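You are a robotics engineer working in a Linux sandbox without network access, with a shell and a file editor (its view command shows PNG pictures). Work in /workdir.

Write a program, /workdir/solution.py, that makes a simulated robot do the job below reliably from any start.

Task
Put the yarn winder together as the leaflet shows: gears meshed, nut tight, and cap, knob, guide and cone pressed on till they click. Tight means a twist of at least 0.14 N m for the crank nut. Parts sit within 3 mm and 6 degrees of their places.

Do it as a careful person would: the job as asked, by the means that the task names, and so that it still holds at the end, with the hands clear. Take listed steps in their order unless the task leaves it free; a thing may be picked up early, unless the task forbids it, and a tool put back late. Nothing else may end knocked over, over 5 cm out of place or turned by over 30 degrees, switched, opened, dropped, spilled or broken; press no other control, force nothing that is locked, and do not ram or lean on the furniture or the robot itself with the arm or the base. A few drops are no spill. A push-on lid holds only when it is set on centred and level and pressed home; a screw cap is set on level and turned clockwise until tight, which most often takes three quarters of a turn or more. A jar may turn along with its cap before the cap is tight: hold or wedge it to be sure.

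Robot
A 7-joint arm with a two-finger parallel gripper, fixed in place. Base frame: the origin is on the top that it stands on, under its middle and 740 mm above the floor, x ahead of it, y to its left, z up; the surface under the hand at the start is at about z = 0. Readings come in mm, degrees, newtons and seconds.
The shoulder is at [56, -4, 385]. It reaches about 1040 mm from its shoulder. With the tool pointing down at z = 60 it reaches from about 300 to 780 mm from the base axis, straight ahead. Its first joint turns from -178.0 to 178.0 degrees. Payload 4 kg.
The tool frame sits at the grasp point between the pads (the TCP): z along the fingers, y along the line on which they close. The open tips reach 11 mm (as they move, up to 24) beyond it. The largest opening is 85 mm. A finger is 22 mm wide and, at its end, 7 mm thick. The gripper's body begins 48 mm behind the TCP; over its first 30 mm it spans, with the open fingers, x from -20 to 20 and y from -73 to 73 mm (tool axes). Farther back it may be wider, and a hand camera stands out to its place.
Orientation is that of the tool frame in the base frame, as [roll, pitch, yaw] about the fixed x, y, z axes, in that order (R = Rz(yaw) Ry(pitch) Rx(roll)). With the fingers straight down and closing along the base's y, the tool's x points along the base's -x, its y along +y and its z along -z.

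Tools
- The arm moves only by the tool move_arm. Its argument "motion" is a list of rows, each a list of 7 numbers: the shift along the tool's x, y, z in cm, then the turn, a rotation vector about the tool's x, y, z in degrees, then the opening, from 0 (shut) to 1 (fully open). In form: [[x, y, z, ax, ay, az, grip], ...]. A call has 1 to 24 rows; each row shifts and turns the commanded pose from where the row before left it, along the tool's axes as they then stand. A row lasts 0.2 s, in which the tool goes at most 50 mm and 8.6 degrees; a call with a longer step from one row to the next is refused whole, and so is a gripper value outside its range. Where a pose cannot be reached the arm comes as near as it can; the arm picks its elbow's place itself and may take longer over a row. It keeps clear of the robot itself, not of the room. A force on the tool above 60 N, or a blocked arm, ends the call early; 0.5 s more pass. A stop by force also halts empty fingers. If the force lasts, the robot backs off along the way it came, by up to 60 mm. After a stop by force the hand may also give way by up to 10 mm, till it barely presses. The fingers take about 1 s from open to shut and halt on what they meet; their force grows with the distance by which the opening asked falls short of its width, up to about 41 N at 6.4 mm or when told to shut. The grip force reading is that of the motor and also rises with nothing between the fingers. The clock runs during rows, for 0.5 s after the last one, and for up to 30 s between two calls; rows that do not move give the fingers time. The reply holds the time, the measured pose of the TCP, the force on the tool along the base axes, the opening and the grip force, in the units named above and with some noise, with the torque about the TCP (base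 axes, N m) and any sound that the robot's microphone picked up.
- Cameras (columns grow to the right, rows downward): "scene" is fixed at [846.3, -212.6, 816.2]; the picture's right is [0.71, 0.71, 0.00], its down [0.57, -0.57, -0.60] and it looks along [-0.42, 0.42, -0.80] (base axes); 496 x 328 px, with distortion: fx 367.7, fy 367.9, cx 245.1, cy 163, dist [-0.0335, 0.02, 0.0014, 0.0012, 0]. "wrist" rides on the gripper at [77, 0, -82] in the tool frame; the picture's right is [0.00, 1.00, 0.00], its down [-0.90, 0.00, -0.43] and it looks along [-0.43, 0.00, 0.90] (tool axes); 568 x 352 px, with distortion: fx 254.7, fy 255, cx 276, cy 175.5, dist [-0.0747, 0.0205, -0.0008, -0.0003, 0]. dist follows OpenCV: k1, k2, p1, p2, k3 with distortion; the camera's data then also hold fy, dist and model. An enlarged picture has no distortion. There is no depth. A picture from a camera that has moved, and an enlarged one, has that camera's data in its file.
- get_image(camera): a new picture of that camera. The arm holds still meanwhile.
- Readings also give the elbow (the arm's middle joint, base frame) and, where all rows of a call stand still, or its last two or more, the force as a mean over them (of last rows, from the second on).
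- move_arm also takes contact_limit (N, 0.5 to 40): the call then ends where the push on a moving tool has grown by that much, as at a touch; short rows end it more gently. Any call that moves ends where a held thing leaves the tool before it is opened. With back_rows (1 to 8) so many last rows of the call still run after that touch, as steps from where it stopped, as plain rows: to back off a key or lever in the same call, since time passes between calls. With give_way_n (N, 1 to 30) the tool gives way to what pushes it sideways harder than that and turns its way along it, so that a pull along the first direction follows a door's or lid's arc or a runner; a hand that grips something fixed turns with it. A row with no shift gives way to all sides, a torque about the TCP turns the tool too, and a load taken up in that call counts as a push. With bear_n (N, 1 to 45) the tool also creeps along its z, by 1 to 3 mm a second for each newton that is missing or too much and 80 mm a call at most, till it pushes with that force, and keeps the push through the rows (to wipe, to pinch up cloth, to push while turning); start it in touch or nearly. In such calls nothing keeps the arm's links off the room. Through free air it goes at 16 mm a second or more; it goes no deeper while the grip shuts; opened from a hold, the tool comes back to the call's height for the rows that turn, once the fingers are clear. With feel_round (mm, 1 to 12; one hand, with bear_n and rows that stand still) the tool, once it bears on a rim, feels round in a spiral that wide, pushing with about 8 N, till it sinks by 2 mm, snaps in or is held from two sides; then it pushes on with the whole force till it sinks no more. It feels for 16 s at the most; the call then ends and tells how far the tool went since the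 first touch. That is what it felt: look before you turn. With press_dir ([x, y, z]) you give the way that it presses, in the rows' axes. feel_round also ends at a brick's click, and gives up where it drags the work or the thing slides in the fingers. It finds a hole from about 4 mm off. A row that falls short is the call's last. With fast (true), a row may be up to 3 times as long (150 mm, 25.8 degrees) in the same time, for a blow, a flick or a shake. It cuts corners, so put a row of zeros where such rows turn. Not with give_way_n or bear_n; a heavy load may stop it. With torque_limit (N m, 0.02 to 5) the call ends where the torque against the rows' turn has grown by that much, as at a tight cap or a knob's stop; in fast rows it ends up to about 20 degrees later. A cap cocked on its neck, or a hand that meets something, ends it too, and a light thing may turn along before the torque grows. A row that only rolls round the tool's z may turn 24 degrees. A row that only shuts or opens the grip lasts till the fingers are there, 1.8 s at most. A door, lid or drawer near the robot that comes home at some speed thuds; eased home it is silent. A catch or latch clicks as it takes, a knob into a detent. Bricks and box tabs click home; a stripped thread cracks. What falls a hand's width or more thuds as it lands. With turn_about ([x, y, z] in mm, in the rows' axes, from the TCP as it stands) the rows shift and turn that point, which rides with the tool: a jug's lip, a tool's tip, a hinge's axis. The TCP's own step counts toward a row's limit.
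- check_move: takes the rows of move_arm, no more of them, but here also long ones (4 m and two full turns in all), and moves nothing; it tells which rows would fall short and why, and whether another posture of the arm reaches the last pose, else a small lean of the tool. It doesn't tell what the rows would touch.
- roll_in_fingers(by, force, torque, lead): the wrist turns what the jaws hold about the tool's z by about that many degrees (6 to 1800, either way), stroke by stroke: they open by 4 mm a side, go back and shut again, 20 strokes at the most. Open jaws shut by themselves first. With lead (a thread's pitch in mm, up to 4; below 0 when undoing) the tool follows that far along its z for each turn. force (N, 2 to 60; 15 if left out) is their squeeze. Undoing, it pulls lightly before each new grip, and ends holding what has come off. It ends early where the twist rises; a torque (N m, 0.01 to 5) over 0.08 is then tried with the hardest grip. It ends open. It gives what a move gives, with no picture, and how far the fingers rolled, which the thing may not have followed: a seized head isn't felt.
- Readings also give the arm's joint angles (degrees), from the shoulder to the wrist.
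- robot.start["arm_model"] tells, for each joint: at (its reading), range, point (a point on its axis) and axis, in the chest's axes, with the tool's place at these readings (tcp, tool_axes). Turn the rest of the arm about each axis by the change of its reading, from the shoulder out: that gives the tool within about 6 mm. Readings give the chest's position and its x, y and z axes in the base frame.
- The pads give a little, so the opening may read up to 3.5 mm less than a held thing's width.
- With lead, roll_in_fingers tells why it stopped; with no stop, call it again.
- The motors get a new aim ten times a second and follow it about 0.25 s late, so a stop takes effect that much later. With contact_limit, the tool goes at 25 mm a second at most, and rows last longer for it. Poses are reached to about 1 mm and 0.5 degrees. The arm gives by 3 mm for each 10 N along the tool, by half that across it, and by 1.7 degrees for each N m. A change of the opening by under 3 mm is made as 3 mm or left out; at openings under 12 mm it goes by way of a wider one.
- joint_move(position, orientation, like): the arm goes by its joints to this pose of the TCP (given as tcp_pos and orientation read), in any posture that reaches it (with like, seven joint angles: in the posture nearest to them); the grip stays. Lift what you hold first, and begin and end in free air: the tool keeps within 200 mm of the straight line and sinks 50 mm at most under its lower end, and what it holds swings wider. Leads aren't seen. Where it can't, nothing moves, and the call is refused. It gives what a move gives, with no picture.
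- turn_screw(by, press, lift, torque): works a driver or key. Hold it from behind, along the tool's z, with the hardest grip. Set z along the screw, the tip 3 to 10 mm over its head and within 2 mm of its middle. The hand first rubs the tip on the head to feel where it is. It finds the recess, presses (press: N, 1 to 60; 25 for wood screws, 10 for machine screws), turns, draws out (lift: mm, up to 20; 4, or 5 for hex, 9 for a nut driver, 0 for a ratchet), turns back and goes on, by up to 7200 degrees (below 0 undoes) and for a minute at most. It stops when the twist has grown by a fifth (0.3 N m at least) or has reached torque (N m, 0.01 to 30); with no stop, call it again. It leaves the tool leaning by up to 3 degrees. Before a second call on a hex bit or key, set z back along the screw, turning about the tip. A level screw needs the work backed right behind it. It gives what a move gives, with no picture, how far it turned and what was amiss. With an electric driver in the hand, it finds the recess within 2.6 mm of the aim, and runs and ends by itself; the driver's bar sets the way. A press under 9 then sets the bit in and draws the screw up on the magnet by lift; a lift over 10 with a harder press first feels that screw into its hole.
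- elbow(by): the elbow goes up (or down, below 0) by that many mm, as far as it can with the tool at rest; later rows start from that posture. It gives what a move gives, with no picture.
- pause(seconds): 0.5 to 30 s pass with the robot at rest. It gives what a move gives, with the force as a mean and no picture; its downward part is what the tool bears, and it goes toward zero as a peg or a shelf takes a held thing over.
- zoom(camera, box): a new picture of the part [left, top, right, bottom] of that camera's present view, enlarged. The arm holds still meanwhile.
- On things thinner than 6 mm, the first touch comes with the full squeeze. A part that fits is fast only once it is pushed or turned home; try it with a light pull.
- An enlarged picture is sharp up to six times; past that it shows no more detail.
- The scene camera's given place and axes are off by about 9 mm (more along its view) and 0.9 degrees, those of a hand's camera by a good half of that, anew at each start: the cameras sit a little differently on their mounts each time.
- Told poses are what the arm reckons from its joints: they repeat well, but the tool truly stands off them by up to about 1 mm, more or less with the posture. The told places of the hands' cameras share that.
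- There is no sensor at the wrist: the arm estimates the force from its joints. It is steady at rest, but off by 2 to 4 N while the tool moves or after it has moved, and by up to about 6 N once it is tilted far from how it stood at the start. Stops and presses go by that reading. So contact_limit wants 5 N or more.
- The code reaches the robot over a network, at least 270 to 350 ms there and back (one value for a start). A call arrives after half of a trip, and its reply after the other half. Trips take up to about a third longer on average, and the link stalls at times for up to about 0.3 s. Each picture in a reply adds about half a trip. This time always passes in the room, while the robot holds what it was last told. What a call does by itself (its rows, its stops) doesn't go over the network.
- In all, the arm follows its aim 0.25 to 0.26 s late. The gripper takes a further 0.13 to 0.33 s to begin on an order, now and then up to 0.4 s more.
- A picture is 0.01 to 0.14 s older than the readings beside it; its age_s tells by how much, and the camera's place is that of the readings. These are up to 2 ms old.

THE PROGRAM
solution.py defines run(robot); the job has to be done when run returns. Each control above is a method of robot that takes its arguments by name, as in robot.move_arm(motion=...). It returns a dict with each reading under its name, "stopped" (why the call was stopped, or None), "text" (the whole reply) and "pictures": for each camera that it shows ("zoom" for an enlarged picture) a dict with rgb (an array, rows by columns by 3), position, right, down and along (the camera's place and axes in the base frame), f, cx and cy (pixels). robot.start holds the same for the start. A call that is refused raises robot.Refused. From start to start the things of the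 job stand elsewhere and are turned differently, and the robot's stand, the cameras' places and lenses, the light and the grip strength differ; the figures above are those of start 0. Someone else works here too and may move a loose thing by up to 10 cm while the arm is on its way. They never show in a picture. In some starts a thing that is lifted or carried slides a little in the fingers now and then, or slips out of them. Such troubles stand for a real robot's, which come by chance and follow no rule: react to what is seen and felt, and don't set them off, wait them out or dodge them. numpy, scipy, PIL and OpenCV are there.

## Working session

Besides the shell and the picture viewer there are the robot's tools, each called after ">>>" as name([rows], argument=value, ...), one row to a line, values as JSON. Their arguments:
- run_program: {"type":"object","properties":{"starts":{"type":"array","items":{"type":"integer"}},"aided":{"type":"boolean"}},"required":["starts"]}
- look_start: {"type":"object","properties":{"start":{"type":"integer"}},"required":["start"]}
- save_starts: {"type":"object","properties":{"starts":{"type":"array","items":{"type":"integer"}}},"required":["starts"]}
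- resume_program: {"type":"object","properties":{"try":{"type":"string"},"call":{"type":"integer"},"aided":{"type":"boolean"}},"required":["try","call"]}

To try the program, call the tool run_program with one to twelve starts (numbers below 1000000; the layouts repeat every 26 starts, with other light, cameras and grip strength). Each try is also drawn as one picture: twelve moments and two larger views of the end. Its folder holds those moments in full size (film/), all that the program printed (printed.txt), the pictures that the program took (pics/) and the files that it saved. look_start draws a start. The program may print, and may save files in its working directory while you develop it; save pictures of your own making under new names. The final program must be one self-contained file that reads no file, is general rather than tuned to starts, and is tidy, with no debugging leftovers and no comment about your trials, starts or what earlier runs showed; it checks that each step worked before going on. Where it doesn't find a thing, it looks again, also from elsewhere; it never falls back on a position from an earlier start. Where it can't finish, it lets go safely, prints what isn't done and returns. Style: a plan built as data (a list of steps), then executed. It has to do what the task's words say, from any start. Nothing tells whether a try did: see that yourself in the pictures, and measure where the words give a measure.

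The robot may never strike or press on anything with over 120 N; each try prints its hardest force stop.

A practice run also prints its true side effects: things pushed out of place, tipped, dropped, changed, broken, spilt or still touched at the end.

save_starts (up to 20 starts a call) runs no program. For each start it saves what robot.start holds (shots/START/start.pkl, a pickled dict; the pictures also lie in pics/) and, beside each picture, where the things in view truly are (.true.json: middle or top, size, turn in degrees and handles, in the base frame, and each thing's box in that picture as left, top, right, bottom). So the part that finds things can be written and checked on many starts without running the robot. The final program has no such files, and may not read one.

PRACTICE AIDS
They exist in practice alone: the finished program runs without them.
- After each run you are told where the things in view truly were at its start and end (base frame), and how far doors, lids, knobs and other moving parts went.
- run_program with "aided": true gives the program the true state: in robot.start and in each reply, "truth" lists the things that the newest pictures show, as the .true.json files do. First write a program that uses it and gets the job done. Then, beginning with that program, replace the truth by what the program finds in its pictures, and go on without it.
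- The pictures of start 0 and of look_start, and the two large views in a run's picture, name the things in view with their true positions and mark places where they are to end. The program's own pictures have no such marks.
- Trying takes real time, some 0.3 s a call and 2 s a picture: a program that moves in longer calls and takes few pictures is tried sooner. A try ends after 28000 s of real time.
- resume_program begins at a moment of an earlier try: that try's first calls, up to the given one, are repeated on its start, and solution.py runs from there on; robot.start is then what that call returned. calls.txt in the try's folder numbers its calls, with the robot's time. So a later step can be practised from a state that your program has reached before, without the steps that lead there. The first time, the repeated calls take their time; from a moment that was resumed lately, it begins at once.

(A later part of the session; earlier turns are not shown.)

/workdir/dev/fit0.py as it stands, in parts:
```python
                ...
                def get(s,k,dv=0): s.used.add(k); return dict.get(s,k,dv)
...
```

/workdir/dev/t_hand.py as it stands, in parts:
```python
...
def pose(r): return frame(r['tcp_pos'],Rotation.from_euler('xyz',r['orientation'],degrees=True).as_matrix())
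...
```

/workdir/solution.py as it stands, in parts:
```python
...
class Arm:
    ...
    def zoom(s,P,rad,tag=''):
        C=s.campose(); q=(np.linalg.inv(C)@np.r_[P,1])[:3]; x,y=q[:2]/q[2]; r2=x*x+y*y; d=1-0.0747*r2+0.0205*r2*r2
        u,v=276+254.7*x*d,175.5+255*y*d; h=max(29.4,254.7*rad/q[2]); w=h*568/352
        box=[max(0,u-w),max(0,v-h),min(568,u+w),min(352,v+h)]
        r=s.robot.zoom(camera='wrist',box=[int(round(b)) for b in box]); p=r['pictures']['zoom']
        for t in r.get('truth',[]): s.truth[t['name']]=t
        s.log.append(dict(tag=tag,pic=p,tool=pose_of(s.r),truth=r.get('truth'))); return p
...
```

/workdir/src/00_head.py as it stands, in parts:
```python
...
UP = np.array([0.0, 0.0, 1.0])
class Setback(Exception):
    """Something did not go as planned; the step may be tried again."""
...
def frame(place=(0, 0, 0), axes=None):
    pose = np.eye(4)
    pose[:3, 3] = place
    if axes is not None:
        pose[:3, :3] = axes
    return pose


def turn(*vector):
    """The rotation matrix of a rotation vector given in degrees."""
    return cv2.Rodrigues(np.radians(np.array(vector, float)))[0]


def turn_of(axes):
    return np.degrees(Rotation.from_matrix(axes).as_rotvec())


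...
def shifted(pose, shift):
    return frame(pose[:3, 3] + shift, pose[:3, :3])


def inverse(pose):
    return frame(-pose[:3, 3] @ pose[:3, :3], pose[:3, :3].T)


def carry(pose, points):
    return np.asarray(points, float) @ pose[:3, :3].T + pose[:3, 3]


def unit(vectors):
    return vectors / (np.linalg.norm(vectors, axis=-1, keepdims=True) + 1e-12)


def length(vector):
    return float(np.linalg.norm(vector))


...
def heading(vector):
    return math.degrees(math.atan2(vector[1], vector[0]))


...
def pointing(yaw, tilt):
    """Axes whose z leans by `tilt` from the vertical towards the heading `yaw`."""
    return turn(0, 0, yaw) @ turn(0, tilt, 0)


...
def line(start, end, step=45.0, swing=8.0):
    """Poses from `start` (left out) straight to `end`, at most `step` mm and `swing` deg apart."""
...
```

```bash
cd /workdir && cat dev/lib0.py && cat dev/fit0.py && cat dev/e3.py dev/e4.py
```

```text
import numpy as np, pickle, math, cv2
from scipy.spatial.transform import Rotation as Rot
def pose_of(r):
    T=np.eye(4); T[:3,:3]=Rot.from_euler('xyz',r['orientation'],degrees=True).as_matrix(); T[:3,3]=r['tcp_pos']; return T
def mk(R,p):
    T=np.eye(4); T[:3,:3]=R; T[:3,3]=p; return T
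def rv(v): return Rot.from_rotvec(np.radians(np.asarray(v,float))).as_matrix()
DOWN=np.diag([-1.,1,-1])
def ori(yaw,tilt=0):
    return rv([0,0,yaw])@rv([0,-tilt,0])@DOWN
CAM_P=np.array([77.,0,-82.3]); CAM_A=np.array([-0.43,0,0.903])
class Arm:
    def __init__(s,robot):
        s.robot=robot; s.r=robot.start; s.cmd=pose_of(s.r); s.grip=min(1,s.r['finger_gap']/85); s.log=[]
        s.truth={t['name']:t for t in robot.start.get('truth',[])}
    def rows(s,A,B,step=45,turn=8,grip=None):
        D=np.linalg.inv(A)@B; w=Rot.from_matrix(D[:3,:3]).as_rotvec()
        n=max(1,math.ceil(max(np.linalg.norm(D[:3,3])/step,np.degrees(np.linalg.norm(w))/turn)))
        out=[]
        for i in range(n):
            Ri=Rot.from_rotvec(w*i/n).as_matrix()
            out.append([*(Ri.T@D[:3,3]/n/10),*np.degrees(w/n),s.grip if grip is None else grip])
        return [[float(x) for x in r] for r in out]
    def go(s,T,step=45,turn=8,grip=None,quiet=False,**kw):
        if grip is not None: s.grip=grip
        rows=s.rows(s.cmd,T,step,turn)
        for i in range(0,len(rows),24):
            s.r=s.robot.move_arm(motion=rows[i:i+24],**kw)
            if s.r['stopped']: break
        s.cmd=T.copy() if not s.r['stopped'] else pose_of(s.r)
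        M=pose_of(s.r); E=np.linalg.inv(T)@M
        if not quiet: print('go',np.round(T[:3,3],1),'err',np.round(M[:3,3]-T[:3,3],2),np.round(np.degrees(Rot.from_matrix(E[:3,:3]).as_rotvec()),2),'F',s.r['force'],'gap',s.r['finger_gap'],s.r['joint angles'],s.r['stopped'], s.extra())
        return s.r
    def extra(s):
        known=('time_s','tcp_pos','orientation','force:','torque','finger_gap','grip_force','joint angles','elbow','joints allow','chest')
        return [l for l in s.r['text'].split('\n') if not l.startswith(known)]
    def campose(s):
        M=pose_of(s.r); Rc=np.array([[0,1,0],[-0.903,0,-0.43],[-0.43,0,0.903]]).T
        return M@mk(Rc,CAM_P)
    def snap(s,tag=''):
        r=s.robot.get_image(camera='wrist'); p=r['pictures']['wrist']
        for t in r.get('truth',[]): s.truth[t['name']]=t
        s.log.append(dict(tag=tag,pic=p,tool=pose_of(s.r),truth=r.get('truth'))); return p
    def zoom(s,P,rad,tag=''):
        C=s.campose(); q=(np.linalg.inv(C)@np.r_[P,1])[:3]; x,y=q[:2]/q[2]; r2=x*x+y*y; d=1-0.0747*r2+0.0205*r2*r2
        u,v=276+254.7*x*d,175.5+255*y*d; h=max(29.4,254.7*rad/q[2]); w=h*568/352
        box=[max(0,u-w),max(0,v-h),min(568,u+w),min(352,v+h)]
        r=s.robot.zoom(camera='wrist',box=[int(round(b)) for b in box]); p=r['pictures']['zoom']
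        for t in r.get('truth',[]): s.truth[t['name']]=t
        s.log.append(dict(tag=tag,pic=p,tool=pose_of(s.r),truth=r.get('truth'))); return p
    def look(s,P,R,dist,up=0):
        a=rv([0,up,0])@CAM_A
        return s.go(mk(R,np.asarray(P,float)-R@(CAM_P+a*dist)))
    def save(s): pickle.dump(s.log,open('log.pkl','wb'))
class Kin:
    def __init__(s,st):
        m=st['arm_model']; C=np.array(st['chest axes']).T; c=np.array(st['chest position'])
        s.P=np.array([C@np.array(p)+c for p in m['point']]); s.A=np.array([C@np.array(a)/np.linalg.norm(a) for a in m['axis']])
        s.T=mk(C@np.array(m['tool_axes']).T,C@np.array(m['tcp'])+c); s.at=np.array(m['at']); s.rng=np.array(m['range'])
    def fk(s,q):
        G=np.eye(4); pts=[];ax=[]
        Rs=Rot.from_rotvec(s.A*np.radians(np.asarray(q)-s.at)[:,None]).as_matrix()
        for i in range(7):
            pts.append(G[:3,:3]@s.P[i]+G[:3,3]); ax.append(G[:3,:3]@s.A[i]); G=G@mk(Rs[i],s.P[i]-Rs[i]@s.P[i])
        return G@s.T,np.array(pts),np.array(ax)
    def ik(s,T,j3=0):
        W=T[:3,3]-309*T[:3,2]; best=None
        for j5,j7 in ((0,0),(0,120),(0,-120)):
            q=np.array([np.degrees(np.arctan2(W[1],W[0]-60)),35,j3,85,j5,60,j7],float)
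            for it in range(40):
                F,p,a=s.fk(q); e=np.r_[(T[:3,3]-F[:3,3])/300,Rot.from_matrix(T[:3,:3]@F[:3,:3].T).as_rotvec()]
                if np.abs(e).max()<1e-4: break
                J=np.vstack([np.cross(a,F[:3,3]-p).T/300,a.T]); J[:,2]=0
                d=J.T@np.linalg.solve(J@J.T+1e-3*np.eye(6),e); q+=np.degrees(d)*min(1,0.5/np.abs(d).max())
            q=(q+180)%360-180
            if np.abs(e).max()<1e-3 and (q>s.rng[:,0]).all() and (q<s.rng[:,1]).all(): return q
        return None
def jmove(a,T,j3=0):
    K=Kin(a.robot.start) if not hasattr(a,'K') else a.K; a.K=K
    q=K.ik(T,j3)
    if q is None: print('no ik',T[:3,3]); return None
    try:
        a.r=a.robot.joint_move(position=T[:3,3].tolist(),orientation=Rot.from_matrix(T[:3,:3]).as_euler('xyz',degrees=True).tolist(),like=q.tolist())
    except a.robot.Refused as e:
        print('refused',e); return None
    a.cmd=T.copy(); M=pose_of(a.r)
    print('jm',np.round(T[:3,3],1),'err',np.round(M[:3,3]-T[:3,3],2),np.round(q),a.r['joint angles'],a.r['time_s'],a.r['force'],a.r['stopped'],a.extra())
    return a.r
def show(a,tag):
    r=a.r; print(tag,r["time_s"],r["tcp_pos"],r["orientation"],"F",r["force"],"T",r["torque"],"g",r["finger_gap"],r["grip_force"],[l[:200].replace("the commanded pose now lies on the row's line, as far along as the tool got","") for l in a.extra() if not l.startswith("mean")])
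def raw(a,rows,tag='',**kw):
    a.r=a.robot.move_arm(motion=[[float(x) for x in r] for r in rows],**kw); show(a,tag); return a.r
def to(a,T,tag='',step=45,turn=8,hold=1,sync=False,**kw):
    if sync: a.cmd=pose_of(a.r)
    rows=a.rows(a.cmd,T,step,turn)+[[0,0,0,0,0,0,a.grip]]*hold
    for i in range(0,len(rows),24):
        a.r=a.robot.move_arm(motion=rows[i:i+24],**kw)
        if a.r['stopped']: break
    a.cmd=T.copy() if not a.r['stopped'] else pose_of(a.r); show(a,tag+str(np.round(T[:3,3],1))); return a.r
def jaws(a,w,tag='jaws'):
    a.grip=w/85; return raw(a,[[0,0,0,0,0,0,a.grip]],tag)
def at(T,z=None,d=(0,0,0)):
    T=T.copy(); T[:3,3]+=d
    if z is not None: T[2,3]=z
    return T
def szoom(a,P,rad):
    p=SCENE; d=np.array(P)-p['position']; z=d@p['along']; u=p['cx']+p['f']*(d@p['right'])/z; v=p['cy']+p['f']*(d@p['down'])/z; h=p['f']*rad/z
    a.robot.zoom(camera='scene',box=[int(max(0,u-1.5*h)),int(max(0,v-h)),int(min(496,u+1.5*h)),int(min(328,v+h))])

MODEL={'arm_model': {'at': [-11.62, 36.57, -48.43, 80.98, 27.55, 74.63, 141.55], 'range': [[-175.0, 175.0], [-126.0, 126.0], [-175.0, 175.0], [2.0, 145.0], [-175.0, 175.0], [-117.0, 117.0], [-175.0, 175.0]], 'point': [[60.0, 0.0, -128.3], [58.9, -5.3, 0.0], [180.4, -36.8, 169.0], [300.3, -57.1, 340.8], [455.0, 72.6, 288.5], [534.9, 136.2, 260.4], [534.9, 136.4, 93.0]], 'axis': [[0.0, 0.0, 1.0], [0.2014, 0.9795, 0.0], [-0.5837, 0.12, -0.8031], [-0.4548, 0.771, 0.4458], [-0.7558, -0.5989, 0.2646], [-0.6211, 0.7837, -0.0002], [-0.0005, -0.0001, 1.0]], 'slides': [False, False, False, False, False, False, False], 'tcp': [535.0, 136.4, -49.1], 'tool_axes': [[-1.0, 0.001, -0.0005], [0.001, 1.0, 0.0001], [0.0005, 0.0001, -1.0]]}, 'chest axes': [[1.0, -0.0004, 0.0], [0.0004, 1.0, 0.0], [0.0, 0.0, 1.0]], 'chest position':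 [-0.1, 0.1, 384.7]}

P1=(480.15,245.56);P2=(525.5,245.38);P3=(593.15,245.12);SK=(405.1,245.85)
def begin(robot,grip=None):
    a=Arm(robot); a.K=Kin(MODEL)
    if grip is not None: a.grip=grip
    return a
def still(a,n=3,tag='still',**kw): return raw(a,[[0,0,0,0,0,0,a.grip]]*n,tag,**kw)
def fine(a,T,n=2):
    for i in range(n):
        M=pose_of(a.r); C=a.cmd.copy(); C[:3,3]+=T[:3,3]-M[:3,3]; to(a,C,'fine')
def tp(R,G,zg): return mk(R,np.asarray(G,float)-R[:,2]*zg)
SC=dict(f=406.4,cx=245.1,cy=163.0,right=np.array([0.2564, -0.9666, 0.0]),down=np.array([-0.5864, -0.1555, -0.7949]),along=np.array([0.7684, 0.2038, -0.6067]))
import numpy as np, cv2, pickle
from scipy.spatial.transform import Rotation as Rot
np.set_printoptions(precision=2,suppress=True,linewidth=170)
def mk(R=np.eye(3),p=(0,0,0)):
    T=np.eye(4); T[:3,:3]=R; T[:3,3]=p; return T
def rv(v): return Rot.from_rotvec(np.radians(np.asarray(v,float))).as_matrix()
def tw(x): return mk(rv(x[3:6]),x[:3])
def ap(T,P): return np.asarray(P)@T[:3,:3].T+T[:3,3]
inv=np.linalg.inv
def camT(p): 
    R=np.array([p['right'],p['down'],p['along']]).T; u,_,v=np.linalg.svd(R); return mk(u@v,p['position'])
def proj(p,C,P):
    q=ap(inv(C),P); return np.stack([p['f']*q[...,0]/q[...,2]+p['cx'],p['f']*q[...,1]/q[...,2]+p['cy']],-1)
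def lathe_pts(F,prof,c,n=48,m=8):
    # prof: list of (r,z) going from bottom axis, outward, up, inward. returns pts,tangents,flag(0 hidden,1 crease,2 silhouette)
    prof=np.array(prof,float); c=ap(inv(F),c); th=np.arange(n)*2*np.pi/n; e=np.c_[np.cos(th),np.sin(th),0*th]; t=np.c_[-np.sin(th),np.cos(th),0*th]; Z=np.array([0,0,1.])
    d=np.diff(prof,axis=0); N=np.c_[d[:,1],-d[:,0]]/np.linalg.norm(d,axis=1)[:,None]
    P=[];T=[];K=[]
    for i in range(1,len(prof)-1):
        p=e*prof[i,0]+Z*prof[i,1]
        f=[np.sum((e*N[j,0]+Z*N[j,1])*(c-p),1)>0 for j in (i-1,i)]
        sharp=N[i-1]@N[i]<0.8
        P.append(p);T.append(t);K.append(np.where(f[0]!=f[1],2,np.where(f[0]&sharp,1,0)))
    rho=np.hypot(c[0],c[1]); az=np.arctan2(c[1],c[0])
    for j in range(len(d)):
        if d[j,1]<=0: continue
        x=(prof[j,0]+d[j,0]/d[j,1]*(c[2]-prof[j,1]))/rho
        mm=m
        for sg in (1,-1):
            a=az+sg*np.arccos(np.clip(x,-1,1)); u=np.array([np.cos(a),np.sin(a),0]); s=(np.arange(mm)+.5)/mm
            P.append((prof[j,0]+s*d[j,0])[:,None]*u+(prof[j,1]+s*d[j,1])[:,None]*Z); T.append(np.tile((d[j,0]*u+d[j,1]*Z)/np.linalg.norm(d[j]),(mm,1))); K.append(np.where((abs(x)<1)&((d[j,1]>3)|(np.arange(mm)==mm//2)),2,0))
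    return ap(F,np.vstack(P)),np.vstack(T)@F[:3,:3].T,np.concatenate(K)
def inside(S,P):
    out=np.zeros(P.shape[:-1],bool)
    for F,prof in S.get('lathes',[]):
        q=ap(inv(F),P); r=np.hypot(q[...,0],q[...,1]); z=q[...,2]; pr=np.array(prof+[prof[0]],float); ins=np.zeros(r.shape,bool)
        for (r0,z0),(r1,z1) in zip(pr[:-1],pr[1:]):
            if z0!=z1: ins^=((z0>z)!=(z1>z))&(r+0.15*np.sign(z1-z0)<r0+(z-z0)*(r1-r0)/(z1-z0))
        out|=ins
    for F,h in S.get('boxes',[]):
        out|=(np.abs(ap(inv(F),P))<np.array(h)-0.2).all(-1)
    return out
def edges(S,c):
    P=[];T=[];K=[]
    for F,prof in S.get('lathes',[]):
        p,t,k=lathe_pts(F,prof,c); P.append(p);T.append(t);K.append(k)
    for a,b,n in S.get('lines',[]):
        a=np.array(a,float);b=np.array(b,float); s=(np.arange(n)+.5)/n; P.append(a+s[:,None]*(b-a)); T.append(np.tile((b-a)/np.linalg.norm(b-a),(n,1))); K.append(np.full(n,1))
    return np.vstack(P),np.vstack(T),np.concatenate(K)
def visible(S,P,K,c):
    v=K>0; d=c-P[v]; d/=np.linalg.norm(d,axis=1)[:,None]; s=np.r_[np.arange(0.8,10,0.8),np.arange(10,100,1.5)]
    v[v]=~inside(S,P[v][:,None]+d[:,None]*s[None,:,None]).any(1)
    if 'skip' in S: v&=~S['skip'](P)
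    return v
def match(img,uv,n,L):
    s=np.arange(-L-1,L+1.01,0.5); X=(uv[:,None]+n[:,None]*s[None,:,None]).astype(np.float32); t=np.c_[-n[:,1],n[:,0]].astype(np.float32)
    pr=sum(cv2.remap(img,X[...,0]+k*t[:,None,0],X[...,1]+k*t[:,None,1],cv2.INTER_LINEAR,borderMode=cv2.BORDER_REPLICATE) for k in (-2,-1,0,1,2))/5
    g=np.linalg.norm(pr[:,2:]-pr[:,:-2],axis=2); s=s[1:-1]
    pk=(g[:,1:-1]>=g[:,2:])&(g[:,1:-1]>g[:,:-2]); sc=np.where(pk,np.minimum(g[:,1:-1],0.15)*np.exp(-.5*(s[1:-1]/(0.7*L))**2),0); i=sc.argmax(1)+1; k=np.arange(len(i))
    a,b,c=g[k,i-1],g[k,i],g[k,i+1]; off=s[i]+0.25*(a-c)/np.minimum(a-2*b+c,-1e-9)
    return off,np.where(sc.max(1)>0,np.clip((b-0.015)/0.06,0,1),0)
def prep(p): return cv2.GaussianBlur(np.log(p['rgb'].astype(np.float32)+20),(0,0),0.8)
def solve(items,params,free,sched,sig=None,verbose=True):
    # items: list of (pic, fn(params)->(shape,T_obj), camfn(params,pic)->C)
    for L in sched:
        data=[]
        for p,fn,cf in items:
            if 'img' not in p: p['img']=prep(p)
            S,T=fn(params); C=cf(params,p); c=ap(inv(T),C[:3,3]); P,Tn,K=edges(S,c); v=visible(S,P,K,c)
            uv=proj(p,C,ap(T,P)); t=proj(p,C,ap(T,P+0.1*Tn))-uv; t/=np.linalg.norm(t,axis=1)[:,None]+1e-12; n=np.c_[-t[:,1],t[:,0]]
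            H,W=p['rgb'].shape[:2]; v&=(uv>3).all(1)&(uv[:,0]<W-4)&(uv[:,1]<H-4)
            if v.sum()<3: continue
            px=p['f']/np.linalg.norm(c); off,w=match(p['img'],uv[v],n[v],max(2,L*px)); w=w*np.where(K[v]==2,1,0.7)
            data.append((p,fn,cf,v,n[v],uv[v]+n[v]*off[:,None],w,px))
        def res1(d,pp):
            p,fn,cf,v,n,tg,w,px=d; S,T=fn(pp); C=cf(pp,p); P=edges(S,ap(inv(T),C[:3,3]))[0][v]
            return np.sum((proj(p,C,ap(T,P))-tg)*n,1)/px
        r0=[res1(d,params) for d in data]; J=np.zeros((sum(map(len,r0)),len(free))); o=0
        for d,r in zip(data,r0):
            class Spy(dict):
                used=set()
                def __getitem__(s,k): s.used.add(k); return dict.__getitem__(s,k)
                def get(s,k,dv=0): s.used.add(k); return dict.get(s,k,dv)
            sp=Spy(params); d[1](sp); d[2](sp,d[0])
            for j,k in enumerate(free):
                if k in sp.used:
                    pp=dict(params); pp[k]=pp.get(k,0)+0.01; J[o:o+len(r),j]=(res1(d,pp)-r)/0.01
            o+=len(r)
        r=np.concatenate(r0); w0=np.concatenate([d[6] for d in data]); x=np.zeros(len(free))
        pw=np.array([1/sig(k)**2 if sig and sig(k) else 0 for k in free]); cur=np.array([params.get(k,0) for k in free])
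        for it in range(10):
            e=r+J@x; w=w0/(1+(e/max(0.12,L/5))**2)**2/0.3**2
            x=-np.linalg.solve(J.T@(J*w[:,None])+np.diag(pw+0.5),J.T@(w*r)+pw*cur)
        for j,k in enumerate(free): params[k]=params.get(k,0)+x[j]
        if verbose: print(L,'n',len(r),'med',np.median(np.abs(e[w0>0.5])).round(3),'step',np.abs(x).max().round(2))
    return params
def overlay(p,objs,C,sc=2):
    im=cv2.resize(p['rgb'],None,fx=sc,fy=sc,interpolation=cv2.INTER_CUBIC)[:,:,::-1].copy()
    for S,T in objs:
        c=ap(inv(T),C[:3,3]); P,Tn,K=edges(S,c); v=visible(S,P,K,c)
        for u,k in zip(proj(p,C,ap(T,P[v])),K[v]): cv2.circle(im,tuple(np.round(((u+.5)*sc-.5)*8).astype(int).clip(-99999,99999).tolist()),10,(0,255,0) if k==2 else (255,0,255),-1,cv2.LINE_AA,3)
    return im
def grid(ims,cols,fn):
    h=max(i.shape[0] for i in ims); w=max(i.shape[1] for i in ims); M=np.zeros((h*((len(ims)+cols-1)//cols),w*cols,3),np.uint8)
    for k,i in enumerate(ims): M[k//cols*h:k//cols*h+i.shape[0],k%cols*w:k%cols*w+i.shape[1]]=i
    cv2.imwrite(fn,M)
def run(robot):
    a=begin(robot,0); R=ori(180); T=mk(R,[*P1,100]); a.cmd=T.copy()
    fine(a,T,3)
    C=a.cmd.copy()
    for z in (96,94,92,90,86): to(a,at(C,z),'push',step=2)
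    to(a,at(C,60),'push',step=4,hold=0,contact_limit=12); still(a)
    jaws(a,35); to(a,at(T,130),sync=True)
    def pick(xy,R,z,w):
        T=mk(R,[*xy,130]); a.grip=w/85; to(a,T,'over'); to(a,at(T,z),'down'); jaws(a,0); to(a,at(T,130),'lift'); return T
    pick((320.3,216.8),R,36,45); T=mk(R,[*P2,92]); to(a,at(T,130)); to(a,T); fine(a,T,1); C=a.cmd.copy()
    to(a,at(C,50),'push',step=4,hold=0,contact_limit=10)
    raw(a,[[0,0,0,0,0,2,0]]*4+[[0,0,0,0,0,0,0]]*3,'turn',bear_n=5)
    raw(a,[[0,0,0,0,0,-2,0]]*8+[[0,0,0,0,0,0,0]]*3,'turn',bear_n=5)
    still(a,6,'bear',bear_n=8)
    jaws(a,35); to(a,at(pose_of(a.r),130),sync=True)
    R=ori(130); pick((505.26,344.2),R,36,36); R=ori(190); T=mk(R,[*P3,96]); to(a,at(T,130)); to(a,at(T,96,(1.8,1.5,0))); C=a.cmd.copy()
    to(a,at(C,50),'push',step=4,hold=0,contact_limit=6)
    still(a,3,'feel',bear_n=10,feel_round=4)
    still(a,6,'bear',bear_n=8)
    jaws(a,35); to(a,at(pose_of(a.r),130),sync=True)
    a.zoom([*P2,30],80)
    # nut relay
    R=ori(193,-36); G=np.array([912,196,12.]); T=tp(R,G,18.5); a.grip=50/85
    to(a,at(a.cmd,200)); jmove(a,at(T,200)); to(a,at(T,120)); a.zoom(G,30); to(a,T); jaws(a,0); a.zoom(G,30); to(a,at(T,200))
    T=tp(R,[690,0,12],18.5); jmove(a,at(T,200)); to(a,at(T,d=(0,0,8))); to(a,at(T,d=(0,0,-4)),step=2,hold=0,contact_limit=5); jaws(a,45); to(a,at(T,120),sync=True)
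    R=ori(180); T=mk(R,[690,0,130]); to(a,T); a.zoom([690,0,8],30); to(a,at(T,26)); jaws(a,0); a.zoom([690,0,8],30); to(a,at(T,180))
    T=mk(ori(200+90),[*P3,180]); to(a,T); to(a,at(T,56+26+5)); fine(a,at(T,87),1); C=a.cmd.copy()
    to(a,at(C,60),'push',step=2,hold=0,contact_limit=6); a.zoom([*P3,55],30)
    for i in range(3):
        raw(a,[[0,0,0,0,0,15,0]]*4+[[0,0,0,0,0,0,0]],'screw',bear_n=5,torque_limit=0.2)
    a.zoom([*P3,55],30)
    for i in range(3):
        a.r=robot.roll_in_fingers(by=720,force=30,torque=0.2,lead=1.0); show(a,'roll'); a.zoom([*P3,55],30)
    a.snap(); a.save()
inv=np.linalg.inv
def grasp(B,s,beta,zg,camtop=True):
    ax=B[:3,2]; up=np.array([0,0,1.])-ax*ax[2]; up/=np.linalg.norm(up); b=np.radians(beta)
    z=-(ax*np.cos(b)+up*np.sin(b)); x=-ax*np.sin(b)+up*np.cos(b)
    if not camtop: x=-x
    return tp(np.array([x,np.cross(z,x),z]).T,B[:3,3]+ax*s,zg)
def press(a,C,zs):
    for z in zs: to(a,at(C,z),'press',step=2)
def run(robot):
    global SCENE
    SCENE=dict(position=np.array([-131.4,52.9,626.5]),**SC)
    a=begin(robot,40/85); to(a,at(a.cmd,220))
    T=mk(ori(110),[480,60,200]); jmove(a,T); szoom(a,[480,70,290],120)
    T=mk(ori(100,30),[480,330,170]); jmove(a,T); a.zoom([620,435,40],60); a.zoom([570,435,40],10); to(a,at(T,230))
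    # guide
    R=ori(200,-45); T=tp(R,[801.5,264,42],12); jmove(a,at(T,230,(-60,-20,0))); to(a,at(T,d=-R[:,2]*60)); a.snap(); to(a,T); jaws(a,0); a.snap(); to(a,at(T,d=(0,0,30)),step=10); to(a,at(T,230))
    H=inv(T)@mk(p=[801.5,264,4],R=np.eye(3))
    T=mk(rv([0,0,-90]),[*SK,20])@inv(H); jmove(a,at(T,230)); to(a,at(T,d=(0,0,22))); a.snap(); z=T[2,3]
    to(a,at(T,z-5),'touch',step=3,hold=0,contact_limit=6); C=a.cmd.copy(); press(a,C,C[2,3]-np.arange(3,20,3)); a.snap(); to(a,at(C,a.r['tcp_pos'][2]+1.5),'pull'); jaws(a,40); a.snap()
    to(a,at(a.cmd,d=-a.cmd[:3,2]*60)); to(a,at(a.cmd,230))
    # cone to peg
    To=np.array([[-0.34,-0.6,0.72,564.91],[0.39,0.61,0.69,86.63],[-0.86,0.52,0.03,40.13],[0,0,0,1]]); u,_,v=np.linalg.svd(To[:3,:3]); To[:3,:3]=u@v
    B=To@mk(rv([0,22,0]),[0,0,24]); T=grasp(B,40,70,10); print(T); a.grip=60/85; jaws(a,60)
    if jmove(a,at(T,230)) is None: return
    to(a,at(T,d=(0,0,60))); to(a,T); jaws(a,0); a.snap(); to(a,at(T,230)); H=inv(T)@To; print('H',H.tolist())
    P=mk(rv([0,0,20]),[-25+To[0,3],-100+To[1,3],To[2,3]]); P[:3,:3]=P[:3,:3]@To[:3,:3]; T=P@inv(H); to(a,at(T,230)); to(a,at(T,d=(0,0,8))); to(a,at(T,d=(0,0,-4)),step=2,hold=0,contact_limit=5); jaws(a,60); to(a,at(T,230)); a.snap()
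    # cap
    R=ori(180); T=mk(R,[624.5,92.4,230]); jaws(a,40); jmove(a,T); to(a,at(T,26)); jaws(a,0); a.snap(); to(a,at(T,130))
    T=mk(R,[*P2,130]); to(a,T); to(a,at(T,83)); to(a,at(T,60),'touch',step=3,hold=0,contact_limit=6); C=a.cmd.copy(); press(a,C,C[2,3]-np.arange(3,20,3)); a.snap(); to(a,at(C,a.r['tcp_pos'][2]+1.5),'pull'); jaws(a,40); to(a,at(T,230)); a.snap()
    # knob
    ax=np.array([.08,.997,0]); Tk=mk(np.array([[0,0,-1],np.cross(ax,[0,0,-1]),ax]).T,[774.7,-50.56,8.5]); T=grasp(Tk,27,60,19,False); print(T)
    if jmove(a,at(T,230)) is None: return
    to(a,at(T,d=(0,0,50))); to(a,T); jaws(a,0); a.snap(); to(a,at(T,230)); H=inv(T)@Tk
    pin=np.array(P3)+28*np.array([np.cos(np.radians(161)),np.sin(np.radians(161))])
    T=mk(rv([0,0,50]),[*pin,28])@inv(H); print(T)
    if jmove(a,at(T,230)) is None: return
    to(a,at(T,d=(0,0,22))); a.snap(); z=T[2,3]
    to(a,at(T,z-5),'touch',step=3,hold=0,contact_limit=6); C=a.cmd.copy(); press(a,C,C[2,3]-np.arange(3,20,3)); a.snap(); to(a,at(C,a.r['tcp_pos'][2]+1.5),'pull'); jaws(a,30); to(a,at(T,230)); a.snap()
    a.save()
```

```bash
cd /workdir && ls runs runs/009* && tail -n 12 runs/009*/printed.txt | cut -c1-400 && tail -n 5 runs/009*/calls.txt | cut -c1-300; grep -n "^H" runs/009*/printed.txt | cut -c1-600; cat shots/1/pics/000_scene.true.json | head -c 3000
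```

```text
runs:
002_start1
004_start0
005_start1
006_start1
007_start1
008_start1
009_start1

runs/009_start1:
calls.txt
film
film.png
pics
printed.txt
solution.py
press[525.2 244.8  61.4] 437.9 [525.2, 244.8, 68.8] [-179.9, -0.1, -0.3] F [-5.1, -5.6, 17.0] T [0.06, 0.27, 0.14] g 17.7 37.4 []
press[525.2 244.8  58.4] 439.2 [525.3, 244.8, 68.6] [-180.0, -0.1, -0.2] F [-7.5, -6.7, 22.3] T [0.03, 0.16, 0.14] g 17.7 36.8 []
press[525.2 244.8  55.4] 440.8 [526.1, 244.7, 66.5] [-180.0, -0.1, -0.2] F [-8.1, -7.8, 24.6] T [0.13, 0.12, 0.16] g 17.7 36.3 []
press[525.2 244.8  52.4] 442.2 [526.1, 244.7, 65.8] [-179.9, -0.1, -0.2] F [-9.2, -8.5, 28.8] T [0.08, 0.23, 0.16] g 17.7 37.0 []
pull[525.2 244.8  67.3] 443.9 [526.1, 244.7, 65.8] [-179.9, -0.3, -0.2] F [1.7, -3.2, -0.2] T [0.2, -0.06, 0.15] g 17.7 36.1 []
jaws 445.4 [525.4, 245.3, 66.8] [-180.0, 0.2, -0.2] F [1.6, -1.0, 1.1] T [0.08, 0.25, 0.08] g 39.7 0.1 []
[525.5 245.4 230. ] 447.3 [525.9, 246.4, 230.1] [-179.9, 0.0, 0.3] F [0.5, -1.0, 0.2] T [0.05, 0.33, 0.03] g 39.7 0.1 []
[[ 6.92820323e-02  9.97000000e-01 -4.00000000e-02  7.77620000e+02]
 [ 8.63427328e-01 -8.00000000e-02 -4.98500000e-01 -1.41695000e+01]
 [-5.00000000e-01  0.00000000e+00 -8.66025404e-01  2.49544827e+01]
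 [ 0.00000000e+00  0.00000000e+00  0.00000000e+00  1.00000000e+00]]
no ik [777.62   -14.1695 230.    ]
147 442.5 s get_image
148 443.9 s move_arm
149 445.4 s move_arm
150 447.3 s move_arm
151 447.6 s get_image
34:H [[-0.6187191535489817, 0.18502827628388036, -0.7635123744950356, 55.9120018193172], [0.5015939375400569, 0.8410312832582717, -0.20265710548610472, 4.863770531666546], [0.6046404972003556, -0.5083610110505726, -0.6131712253432529, 38.396915141264856], [0.0, 0.0, 0.0, 1.0]]
{"time_s": 0.0, "things": [{"name": "small gear", "centre": [408.0, 135.0, 27.0], "size": [39.0, 38.0, 54.0], "yaw": -89.0, "tilt": 0, "foot_top_z": [0.0, 54.0], "box": [265, 220, 284, 247]}, {"name": "idler gear", "centre": [320.0, 216.0, 12.0], "size": [59.0, 58.0, 24.0], "yaw": -25.0, "tilt": 0, "foot_top_z": [0.0, 24.0], "box": [206, 250, 238, 279]}, {"name": "crank gear", "centre": [504.0, 344.0, 13.0], "size": [84.0, 84.0, 26.0], "yaw": 101.0, "tilt": 0, "foot_top_z": [0.0, 26.0], "box": [175, 176, 211, 203]}, {"name": "crank nut", "centre": [911.0, 195.0, 8.0], "size": [26.0, 26.0, 15.0], "yaw": -126.0, "tilt": 0, "foot_top_z": [0.0, 15.0], "box": [284, 104, 293, 111]}, {"name": "crank knob", "centre": [776.0, -31.0, 9.0], "size": [17.0, 17.0, 40.0], "yaw": 85.0, "tilt": 90, "foot_top_z": [0.0, 17.0], "box": [358, 140, 374, 149]}, {"name": "yarn guide", "centre": [801.0, 264.0, 69.0], "size": [22.0, 17.0, 131.0], "yaw": -6.0, "tilt": 0, "foot_top_z": [4.0, 135.0], "box": [255, 83, 261, 122]}, {"name": "winding cone", "centre": [604.0, 126.0, 38.0], "size": [87.0, 86.0, 113.0], "yaw": -49.0, "tilt": 88, "foot_top_z": [-23.0, 100.0], "box": [273, 154, 318, 191]}, {"name": "peg block", "centre": [752.0, 269.0, 17.0], "size": [150.0, 80.0, 33.0], "yaw": -6.0, "tilt": 0, "foot_top_z": [0.0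, 33.0], "box": [227, 114, 275, 155]}, {"name": "leaflet", "centre": [480.0, 507.0, 133.0], "size": [420.0, 193.0, 265.0], "yaw": 0.0, "tilt": 0, "foot_top_z": [0.0, 265.0], "box": [26, 40, 194, 265]}]}
```

```bash
cd /workdir && cat > dev/q1.py <<'EOF'
import pickle, json, glob, numpy as np
np.set_printoptions(precision=1,suppress=True,linewidth=200)
for s in range(40):
    st=pickle.load(open(f'shots/{s}/start.pkl','rb'))
    m=st['arm_model']; T={}
    for f in glob.glob(f'shots/{s}/pics/*.true.json'):
        for t in json.load(open(f))['things']: T[t['name']]=t
    w=st['pictures']['wrist']
    lf=T.get('leaflet')
    print(s,np.array(st['chest position']),np.array(st['tcp_pos']),'leaf',lf and (lf['centre'],lf['yaw']),'feet',sorted({t['foot_top_z'][0] for n,t in T.items() if 'gear' in n}),w['rgb'].shape,round(w['f']), len(T))
print({k:(v if k!='rgb' else 0) for k,v in w.items()})
print(st['text'])
EOF
python dev/q1.py
```

```text
0 [  0.1   0.1 384.9] [501.  -11.  333.9] leaf None feet [0.0] (352, 568, 3) 255 7
1 [ -0.1   0.1 384.7] [535.  136.2 335.6] leaf ([480.0, 507.0, 133.0], 0.0) feet [0.0] (352, 568, 3) 255 9
2 [  0.   -0.1 384.7] [543.8 -12.4 298.8] leaf None feet [0.0] (352, 568, 3) 255 8
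3 [  0.    0.1 384.7] [423.6 182.7 290.2] leaf ([470.0, 574.0, 133.0], 0.0) feet [0.0] (352, 568, 3) 255 9
4 [  0.  -0. 385.] [270.6 471.1 290.4] leaf ([577.0, 555.0, 133.0], -1.0) feet [0.0] (352, 568, 3) 255 14
5 [  0.    0.1 384.8] [291.8 358.1 351.8] leaf ([470.0, 524.0, 133.0], 0.0) feet [0.0] (352, 568, 3) 255 10
6 [  0.1  -0.  384.9] [446.7 -28.4 364.2] leaf None feet [0.0] (352, 568, 3) 255 7
7 [  0.2  -0.1 384.8] [363.3 245.4 279.8] leaf None feet [0.0] (352, 568, 3) 255 8
8 [  0.    0.  384.7] [450.9  90.7 368.2] leaf None feet [0.0] (352, 568, 3) 255 8
9 [ -0.1  -0.  384.8] [541.3  49.1 321. ] leaf None feet [0.0] (352, 568, 3) 255 8
10 [  0.1  -0.  384.8] [449.3  98.3 367.6] leaf None feet [0.0] (352, 568, 3) 255 8
11 [  0.   -0.1 384.7] [539.8  63.2 361.5] leaf None feet [0.0] (352, 568, 3) 255 7
12 [ -0.1   0.1 384.7] [448.5 177.7 366.6] leaf ([568.0, 491.0, 133.0], -3.0) feet [0.0] (352, 568, 3) 255 9
13 [  0.   -0.  384.8] [417.4 225.6 303.9] leaf ([738.0, 73.0, 133.0], -45.0) feet [0.0] (352, 568, 3) 255 14
14 [  0.1   0.  384.7] [505.2 270.5 286.2] leaf ([345.0, 552.0, 133.0], 1.0) feet [0.0] (352, 568, 3) 255 10
15 [  0.2   0.1 384.7] [287.2 359.3 368. ] leaf ([571.0, 543.0, 133.0], -1.0) feet [0.0] (352, 568, 3) 255 9
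16 [  0.    0.  384.7] [452.   84.9 359.1] leaf None feet [0.0] (352, 568, 3) 255 8
17 [  0.1  -0.1 384.8] [ 279.1 -465.4  320.4] leaf None feet [0.0] (352, 568, 3) 255 8
18 [ -0.1  -0.1 385. ] [443.1 195.  364.3] leaf None feet [0.0] (352, 568, 3) 255 8
19 [  0.    0.1 384.8] [349.  387.1 307.7] leaf ([519.0, 516.0, 133.0], -2.0) feet [0.0] (352, 568, 3) 255 10
20 [  0.   -0.1 384.8] [327.8 289.7 277.9] leaf ([520.0, 523.0, 133.0], 0.0) feet [0.0] (352, 568, 3) 255 12
21 [ -0.2   0.1 384.7] [ 442.5 -315.   368.2] leaf ([629.0, -139.0, 133.0], -135.0) feet [0.0] (352, 568, 3) 255 10
22 [  0.2  -0.  385. ] [470.  272.8 336.5] leaf ([496.0, 551.0, 133.0], 0.0) feet [0.0] (352, 568, 3) 255 10
23 [  0.1  -0.1 385. ] [477.9 258.8 367.8] leaf ([667.0, 144.0, 133.0], -45.0) feet [0.0] (352, 568, 3) 255 10
24 [  0.1   0.  384.8] [ 285.  -376.7  272.3] leaf ([555.0, -503.0, 133.0], -85.0) feet [0.0] (352, 568, 3) 255 10
25 [  0.    0.  384.7] [422.9 340.5 335.9] leaf ([401.0, 556.0, 133.0], -2.0) feet [0.0] (352, 568, 3) 255 10
26 [  0.    0.  384.8] [543.4  11.9 351.3] leaf None feet [0.0] (352, 568, 3) 255 8
27 [ -0.    0.1 384.8] [484.6 244.4 334.5] leaf ([480.0, 508.0, 133.0], 0.0) feet [0.0] (352, 568, 3) 255 10
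28 [ -0.2  -0.  384.9] [481.9 251.6 357.5] leaf ([520.0, 573.0, 133.0], 0.0) feet [0.0] (352, 568, 3) 255 9
29 [  0.2   0.1 385. ] [460.2   9.3 336.3] leaf None feet [0.0] (352, 568, 3) 255 8
30 [  0.1  -0.1 384.7] [ 502.3 -113.5  341.4] leaf None feet [0.0] (352, 568, 3) 255 8
31 [ -0.1   0.  384.7] [ 477.1 -104.1  350.9] leaf None feet [0.0] (352, 568, 3) 255 8
32 [ -0.2   0.  384.9] [ 526.3 -193.4  345.3] leaf None feet [0.0] (352, 568, 3) 255 8
33 [  0.    0.  384.8] [493.4 263.1 279.8] leaf None feet [0.0] (352, 568, 3) 255 12
34 [  0.    0.1 384.9] [310.3 434.7 302.5] leaf ([347.0, 557.0, 133.0], 3.0) feet [0.0] (352, 568, 3) 255 8
35 [  0.1   0.1 384.8] [451.7 119.  322.2] leaf None feet [0.0] (352, 568, 3) 255 8
36 [ -0.1   0.1 384.9] [154.4 433.  308.6] leaf ([413.0, 570.0, 133.0], 0.0) feet [0.0] (352, 568, 3) 255 12
37 [ -0.   -0.  384.7] [266.4 473.6 280.9] leaf ([420.0, 574.0, 133.0], 0.0) feet [0.0] (352, 568, 3) 255 12
38 [ -0.1  -0.1 384.8] [204.7 368.8 264.1] leaf ([568.0, 491.0, 133.0], -3.0) feet [0.0] (352, 568, 3) 255 14
39 [ -0.2  -0.  384.8] [541.  -47.1 355.6] leaf ([738.0, 73.0, 133.0], -45.0) feet [0.0] (352, 568, 3) 255 9
{'position': array([464.5, -47.3, 438.1]), 'right': array([-0.,  1., -0.]), 'down': array([0.9, 0. , 0.4]), 'along': array([ 0.4, -0. , -0.9]), 'f': 254.7, 'cx': 276.0, 'cy': 175.5, 'fy': 255.0, 'dist': array([-0.1,  0. , -0. , -0. ,  0. ]), 'model': 'radial', 'age_s': 0.05, 'rgb': 0}
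time_s: 0.0
tcp_pos: [541.0, -47.1, 355.6]
orientation: [180.0, -0.1, -180.0]
force: [0.0, 0.0, 0.0]
torque: [0.0, 0.0, 0.0]
finger_gap: 85.2
grip_force: 0.2
joint angles: [22.8, 30.6, 46.7, 83.2, -22.5, 75.9, -154.6]
elbow: [263.9, 77.9, 745.1]
chest position: [-0.2, -0.0, 384.8]
chest axes: [[1.0, 0.0, 0.0], [0.0, 1.0, 0.0], [0.0, 0.0, 1.0]]
```

```bash
cd /workdir && cat > src/20_arm.py <<'EOF'


# ------------------------------------------------------------------------------------------ arm

SHOULDER = np.array([60.0, 0.0, 384.8])
UPPER_ARM, FOREARM, HAND = 420.7, 314.3, 309.5
JOINT_RANGES = np.array([(-165, 165), (-45, 115), (-90, 90), (14, 142), (-160, 160), (10, 113), (-170, 170)])
HALF_TURN = np.diag([-1.0, -1.0, 1.0])
DOWN = np.diag([1.0, -1.0, -1.0])
WIDEST = 85.0


def joints_for(poses):
    """Joint angles that put the tool at each pose with the elbow up and the third joint at zero."""
    poses = np.reshape(poses, (-1, 4, 4))
    wrist = poses[:, :3, 3] - HAND * poses[:, :3, 2] - SHOULDER
    bend = np.arccos(np.clip(((wrist ** 2).sum(1) - UPPER_ARM ** 2 - FOREARM ** 2)
                             / (2 * UPPER_ARM * FOREARM), -1, 1))
    swing = np.arctan2(wrist[:, 1], wrist[:, 0])
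    lean = (np.arctan2(np.hypot(wrist[:, 0], wrist[:, 1]), wrist[:, 2])
            - np.arctan2(FOREARM * np.sin(bend), UPPER_ARM + FOREARM * np.cos(bend)))
    forearm = Rotation.from_euler('ZY', np.c_[swing, lean + bend]).as_matrix()
    rest = forearm.transpose(0, 2, 1) @ poses[:, :3, :3] @ HALF_TURN
    return np.degrees(np.c_[swing, lean, 0 * lean, bend, -np.arctan2(rest[:, 1, 2], rest[:, 0, 2]),
                            np.arccos(np.clip(rest[:, 2, 2], -1, 1)), -np.arctan2(rest[:, 2, 1], -rest[:, 2, 0])])


def poses_at(joints):
    swing, lean, _, bend, roll, pitch, spin = np.radians(np.reshape(joints, (-1, 7))).T
    upper = Rotation.from_euler('ZY', np.c_[swing, lean])
    forearm = Rotation.from_euler('ZY', np.c_[swing, lean + bend])
    poses = np.tile(np.eye(4), (len(swing), 1, 1))
    poses[:, :3, :3] = (forearm * Rotation.from_euler('ZYZ', np.c_[-roll, pitch, -spin])).as_matrix() @ HALF_TURN
    poses[:, :3, 3] = SHOULDER + upper.apply(UP * UPPER_ARM) + forearm.apply(UP * FOREARM) + HAND * poses[:, :3, 2]
    return poses


def leeway(poses):
    """For each pose, how far the joint nearest to its limit stays from it; below 0 is out of reach."""
    joints = joints_for(poses)
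    return np.minimum(joints - JOINT_RANGES[:, 0], JOINT_RANGES[:, 1] - joints).min(1)


def sweep(start, end):
    """Poses from `start` to `end` along which the joints turn evenly and the height changes evenly."""
    first, last = joints_for([start, end])
    for count in itertools.count(max(1, int(np.abs(last - first).max() / 12))):
        shares = np.linspace(0, 1, count + 1)
        poses = poses_at(first + shares[:, None] * (last - first))
        poses[:, 2, 3] = start[2, 3] + shares * (end[2, 3] - start[2, 3])
        traces = np.einsum('nij,nij->n', poses[1:, :3, :3], poses[:-1, :3, :3])
        if (np.linalg.norm(np.diff(poses[:, :3, 3], axis=0), axis=1).max() < 46
                and traces.min() > 1 + 2 * math.cos(math.radians(8.2))):
            return list(poses[1:])


class Arm:
    """The robot's controls in terms of poses, with the newest readings."""

    def __init__(self, robot):
        self.robot = robot
        self.clicks = 0
        self.note(robot.start)
        self.opening = min(self.gap, WIDEST)

    def note(self, reply):
        self.pose = frame(reply['tcp_pos'], Rotation.from_euler('xyz', reply['orientation'], degrees=True).as_matrix())
        self.gap, self.joints = reply['finger_gap'], np.array(reply['joint angles'])
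        self.force, self.text = np.array(reply['force']), reply['text']
        self.clicks += sum(row.startswith('heard') and ('snap' in row or 'click' in row)
                           for row in self.text.splitlines())

    def call(self, control, **arguments):
        try:
            reply = getattr(self.robot, control)(**arguments)
        except self.robot.Refused as refusal:
            raise Setback(f'{control} was refused: {refusal}') from None
        if 'tcp_pos' in reply:
            self.note(reply)
        return reply

    def follow(self, poses, rest=1, **options):
        """Moves through the poses and rests for some rows. Tells whether something stopped it."""
        rows = []
        for before, after in zip([self.pose, *poses], poses):
            step = inverse(before) @ after
            rows.append([*step[:3, 3] / 10, *turn_of(step[:3, :3])])
        rows = [[*map(float, row), self.opening / WIDEST] for row in rows + [[0] * 6] * rest]
        for part in np.array_split(rows, math.ceil(len(rows) / 24)):
            if self.call('move_arm', motion=part.tolist(), **options)['stopped']:
                return True
        return False

    def go(self, pose, step=45.0):
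        return self.follow(line(self.pose, pose, step))

    def feel(self, pose, force):
        """Goes slowly towards the pose. Tells whether it ended at a touch."""
        return self.follow(line(self.pose, pose, 4.0, 4.0), rest=0, contact_limit=force)

    def jaws(self, opening):
        self.opening = float(min(opening, WIDEST))
        self.follow([])

    def is_at(self, pose, reach=5.0):
        off = inverse(pose) @ self.pose
        return length(off[:3, 3]) < reach and length(turn_of(off[:3, :3])) < 3

    def take_posture(self, pose):
        """Goes to the pose by the joints, into the posture that all plans reckon with."""
        angles = Rotation.from_matrix(pose[:3, :3]).as_euler('xyz', degrees=True)
        self.call('joint_move', position=pose[:3, 3].tolist(), orientation=angles.tolist(),
                  like=joints_for(pose)[0].tolist())
EOF
cat > dev/x1.py <<'EOF'


import pickle, time
def run(robot):
    t0=time.time()
    arm=Arm(robot); log=[]
    w=robot.start['pictures']['wrist']
    def cam(p): return frame(p['position'],np.array([p['right'],p['down'],p['along']]).T)
    CAM=inverse(arm.pose)@cam(w)
    K=np.array([[w['f'],0,w['cx']],[0,w['fy'],w['cy']],[0,0,1]])
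    def shot(tag,box):
        r=robot.zoom(camera='wrist',box=box); log.append(dict(tag=tag,pic=r['pictures']['zoom'],tool=arm.pose,truth=r.get('truth'),text=r['text'])); return r
    p=arm.pose[:3,3]-SHOULDER*(1,1,0); r=np.hypot(*p[:2])
    up=shifted(arm.pose,UP*(400-p[2])); inn=shifted(up,-unit(p*(1,1,0))*max(0,r-380))
    arm.follow(line(arm.pose,up)+line(up,inn)); print(arm.text)
    az=[-55,0,55] if p[1]<0 else [55,0,-55]
    truth={}
    for i,a in enumerate(az):
        T=frame(SHOULDER*(1,1,0)+turn(0,0,a)@(430,0,540),pointing(a,-37)@DOWN)
        print(joints_for(T).round(0))
        if i==0: arm.take_posture(T)
        else: arm.follow(sweep(arm.pose,T))
        print(arm.reply if 0 else arm.text.split('\n')[0],arm.joints,(arm.pose[:3,3]-T[:3,3]).round(1),time.time()-t0)
        r=shot('wide',[0,0,568,352])
        if i==1:
            g=robot.get_image(camera='wrist'); log.append(dict(tag='raw',pic=g['pictures']['wrist'],tool=arm.pose,truth=g.get('truth')))
        for t in r['truth']:
            truth[t['name']]=t
        C=arm.pose@CAM
        for t in r['truth']:
            if t['name'] in ('small gear','idler gear','crank gear','crank nut','crank knob','yarn guide','winding cone','axle cap','idler cap') or 'cap' in t['name']:
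                c=np.array(t['centre'])-SHOULDER
                if min(az,key=lambda b:abs(b-heading(c)))!=a: continue
                q=carry(inverse(C),t['centre']); u,v=cv2.projectPoints(q[None],np.zeros(3),np.zeros(3),K,np.array(w['dist']))[0][0,0]
                h=max(29.4,w['f']*(max(t['size'])*.6+15)/q[2]); ww=h*568/352
                b=[int(max(0,u-ww)),int(max(0,v-h)),int(min(568,u+ww)),int(min(352,v+h))]
                if b[2]-b[0]>20 and b[3]-b[1]>20: shot(t['name'],b)
    print(time.time()-t0, sorted(truth))
    pickle.dump(dict(log=log,truth=truth,start={k:v for k,v in robot.start.items()}),open('log.pkl','wb'))
EOF
cat src/00_head.py src/10_shapes.py src/20_arm.py dev/x1.py > solution.py && python - <<'EOF'
import solution as S, numpy as np
for a in (-55,0,55):
    T=S.frame(S.SHOULDER*(1,1,0)+S.turn(0,0,a)@(430,0,540),S.pointing(a,-37)@S.DOWN)
    q=S.joints_for(T); print(q.round(1),np.abs(S.poses_at(q)[0]-T).max(),S.leeway(T)); print(T.round(2))
T0=S.frame((500,100,100),S.turn(0,0,100)@S.DOWN)
print(len(S.sweep(T0,T)))
EOF
```

```text
[[-55.   -9.6  -0.  101.9  -0.   50.7   0. ]] 1.1368683772161603e-13 [35.37827635]
[[ 4.6000e-01 -8.2000e-01  3.5000e-01  3.0664e+02]
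 [-6.5000e-01 -5.7000e-01 -4.9000e-01 -3.5224e+02]
 [ 6.0000e-01  0.0000e+00 -8.0000e-01  5.4000e+02]
 [ 0.0000e+00  0.0000e+00  0.0000e+00  1.0000e+00]]
[[  0.   -9.6  -0.  101.9  -0.   50.7  -0. ]] 1.1368683772161603e-13 [35.37827635]
[[  0.8   0.    0.6 490. ]
 [  0.   -1.    0.    0. ]
 [  0.6   0.   -0.8 540. ]
 [  0.    0.    0.    1. ]]
[[ 55.   -9.6  -0.  101.9   0.   50.7  -0. ]] 1.1368683772161603e-13 [35.37827635]
[[ 4.6000e-01  8.2000e-01  3.5000e-01  3.0664e+02]
 [ 6.5000e-01 -5.7000e-01  4.9000e-01  3.5224e+02]
 [ 6.0000e-01  0.0000e+00 -8.0000e-01  5.4000e+02]
 [ 0.0000e+00  0.0000e+00  0.0000e+00  1.0000e+00]]
13
```

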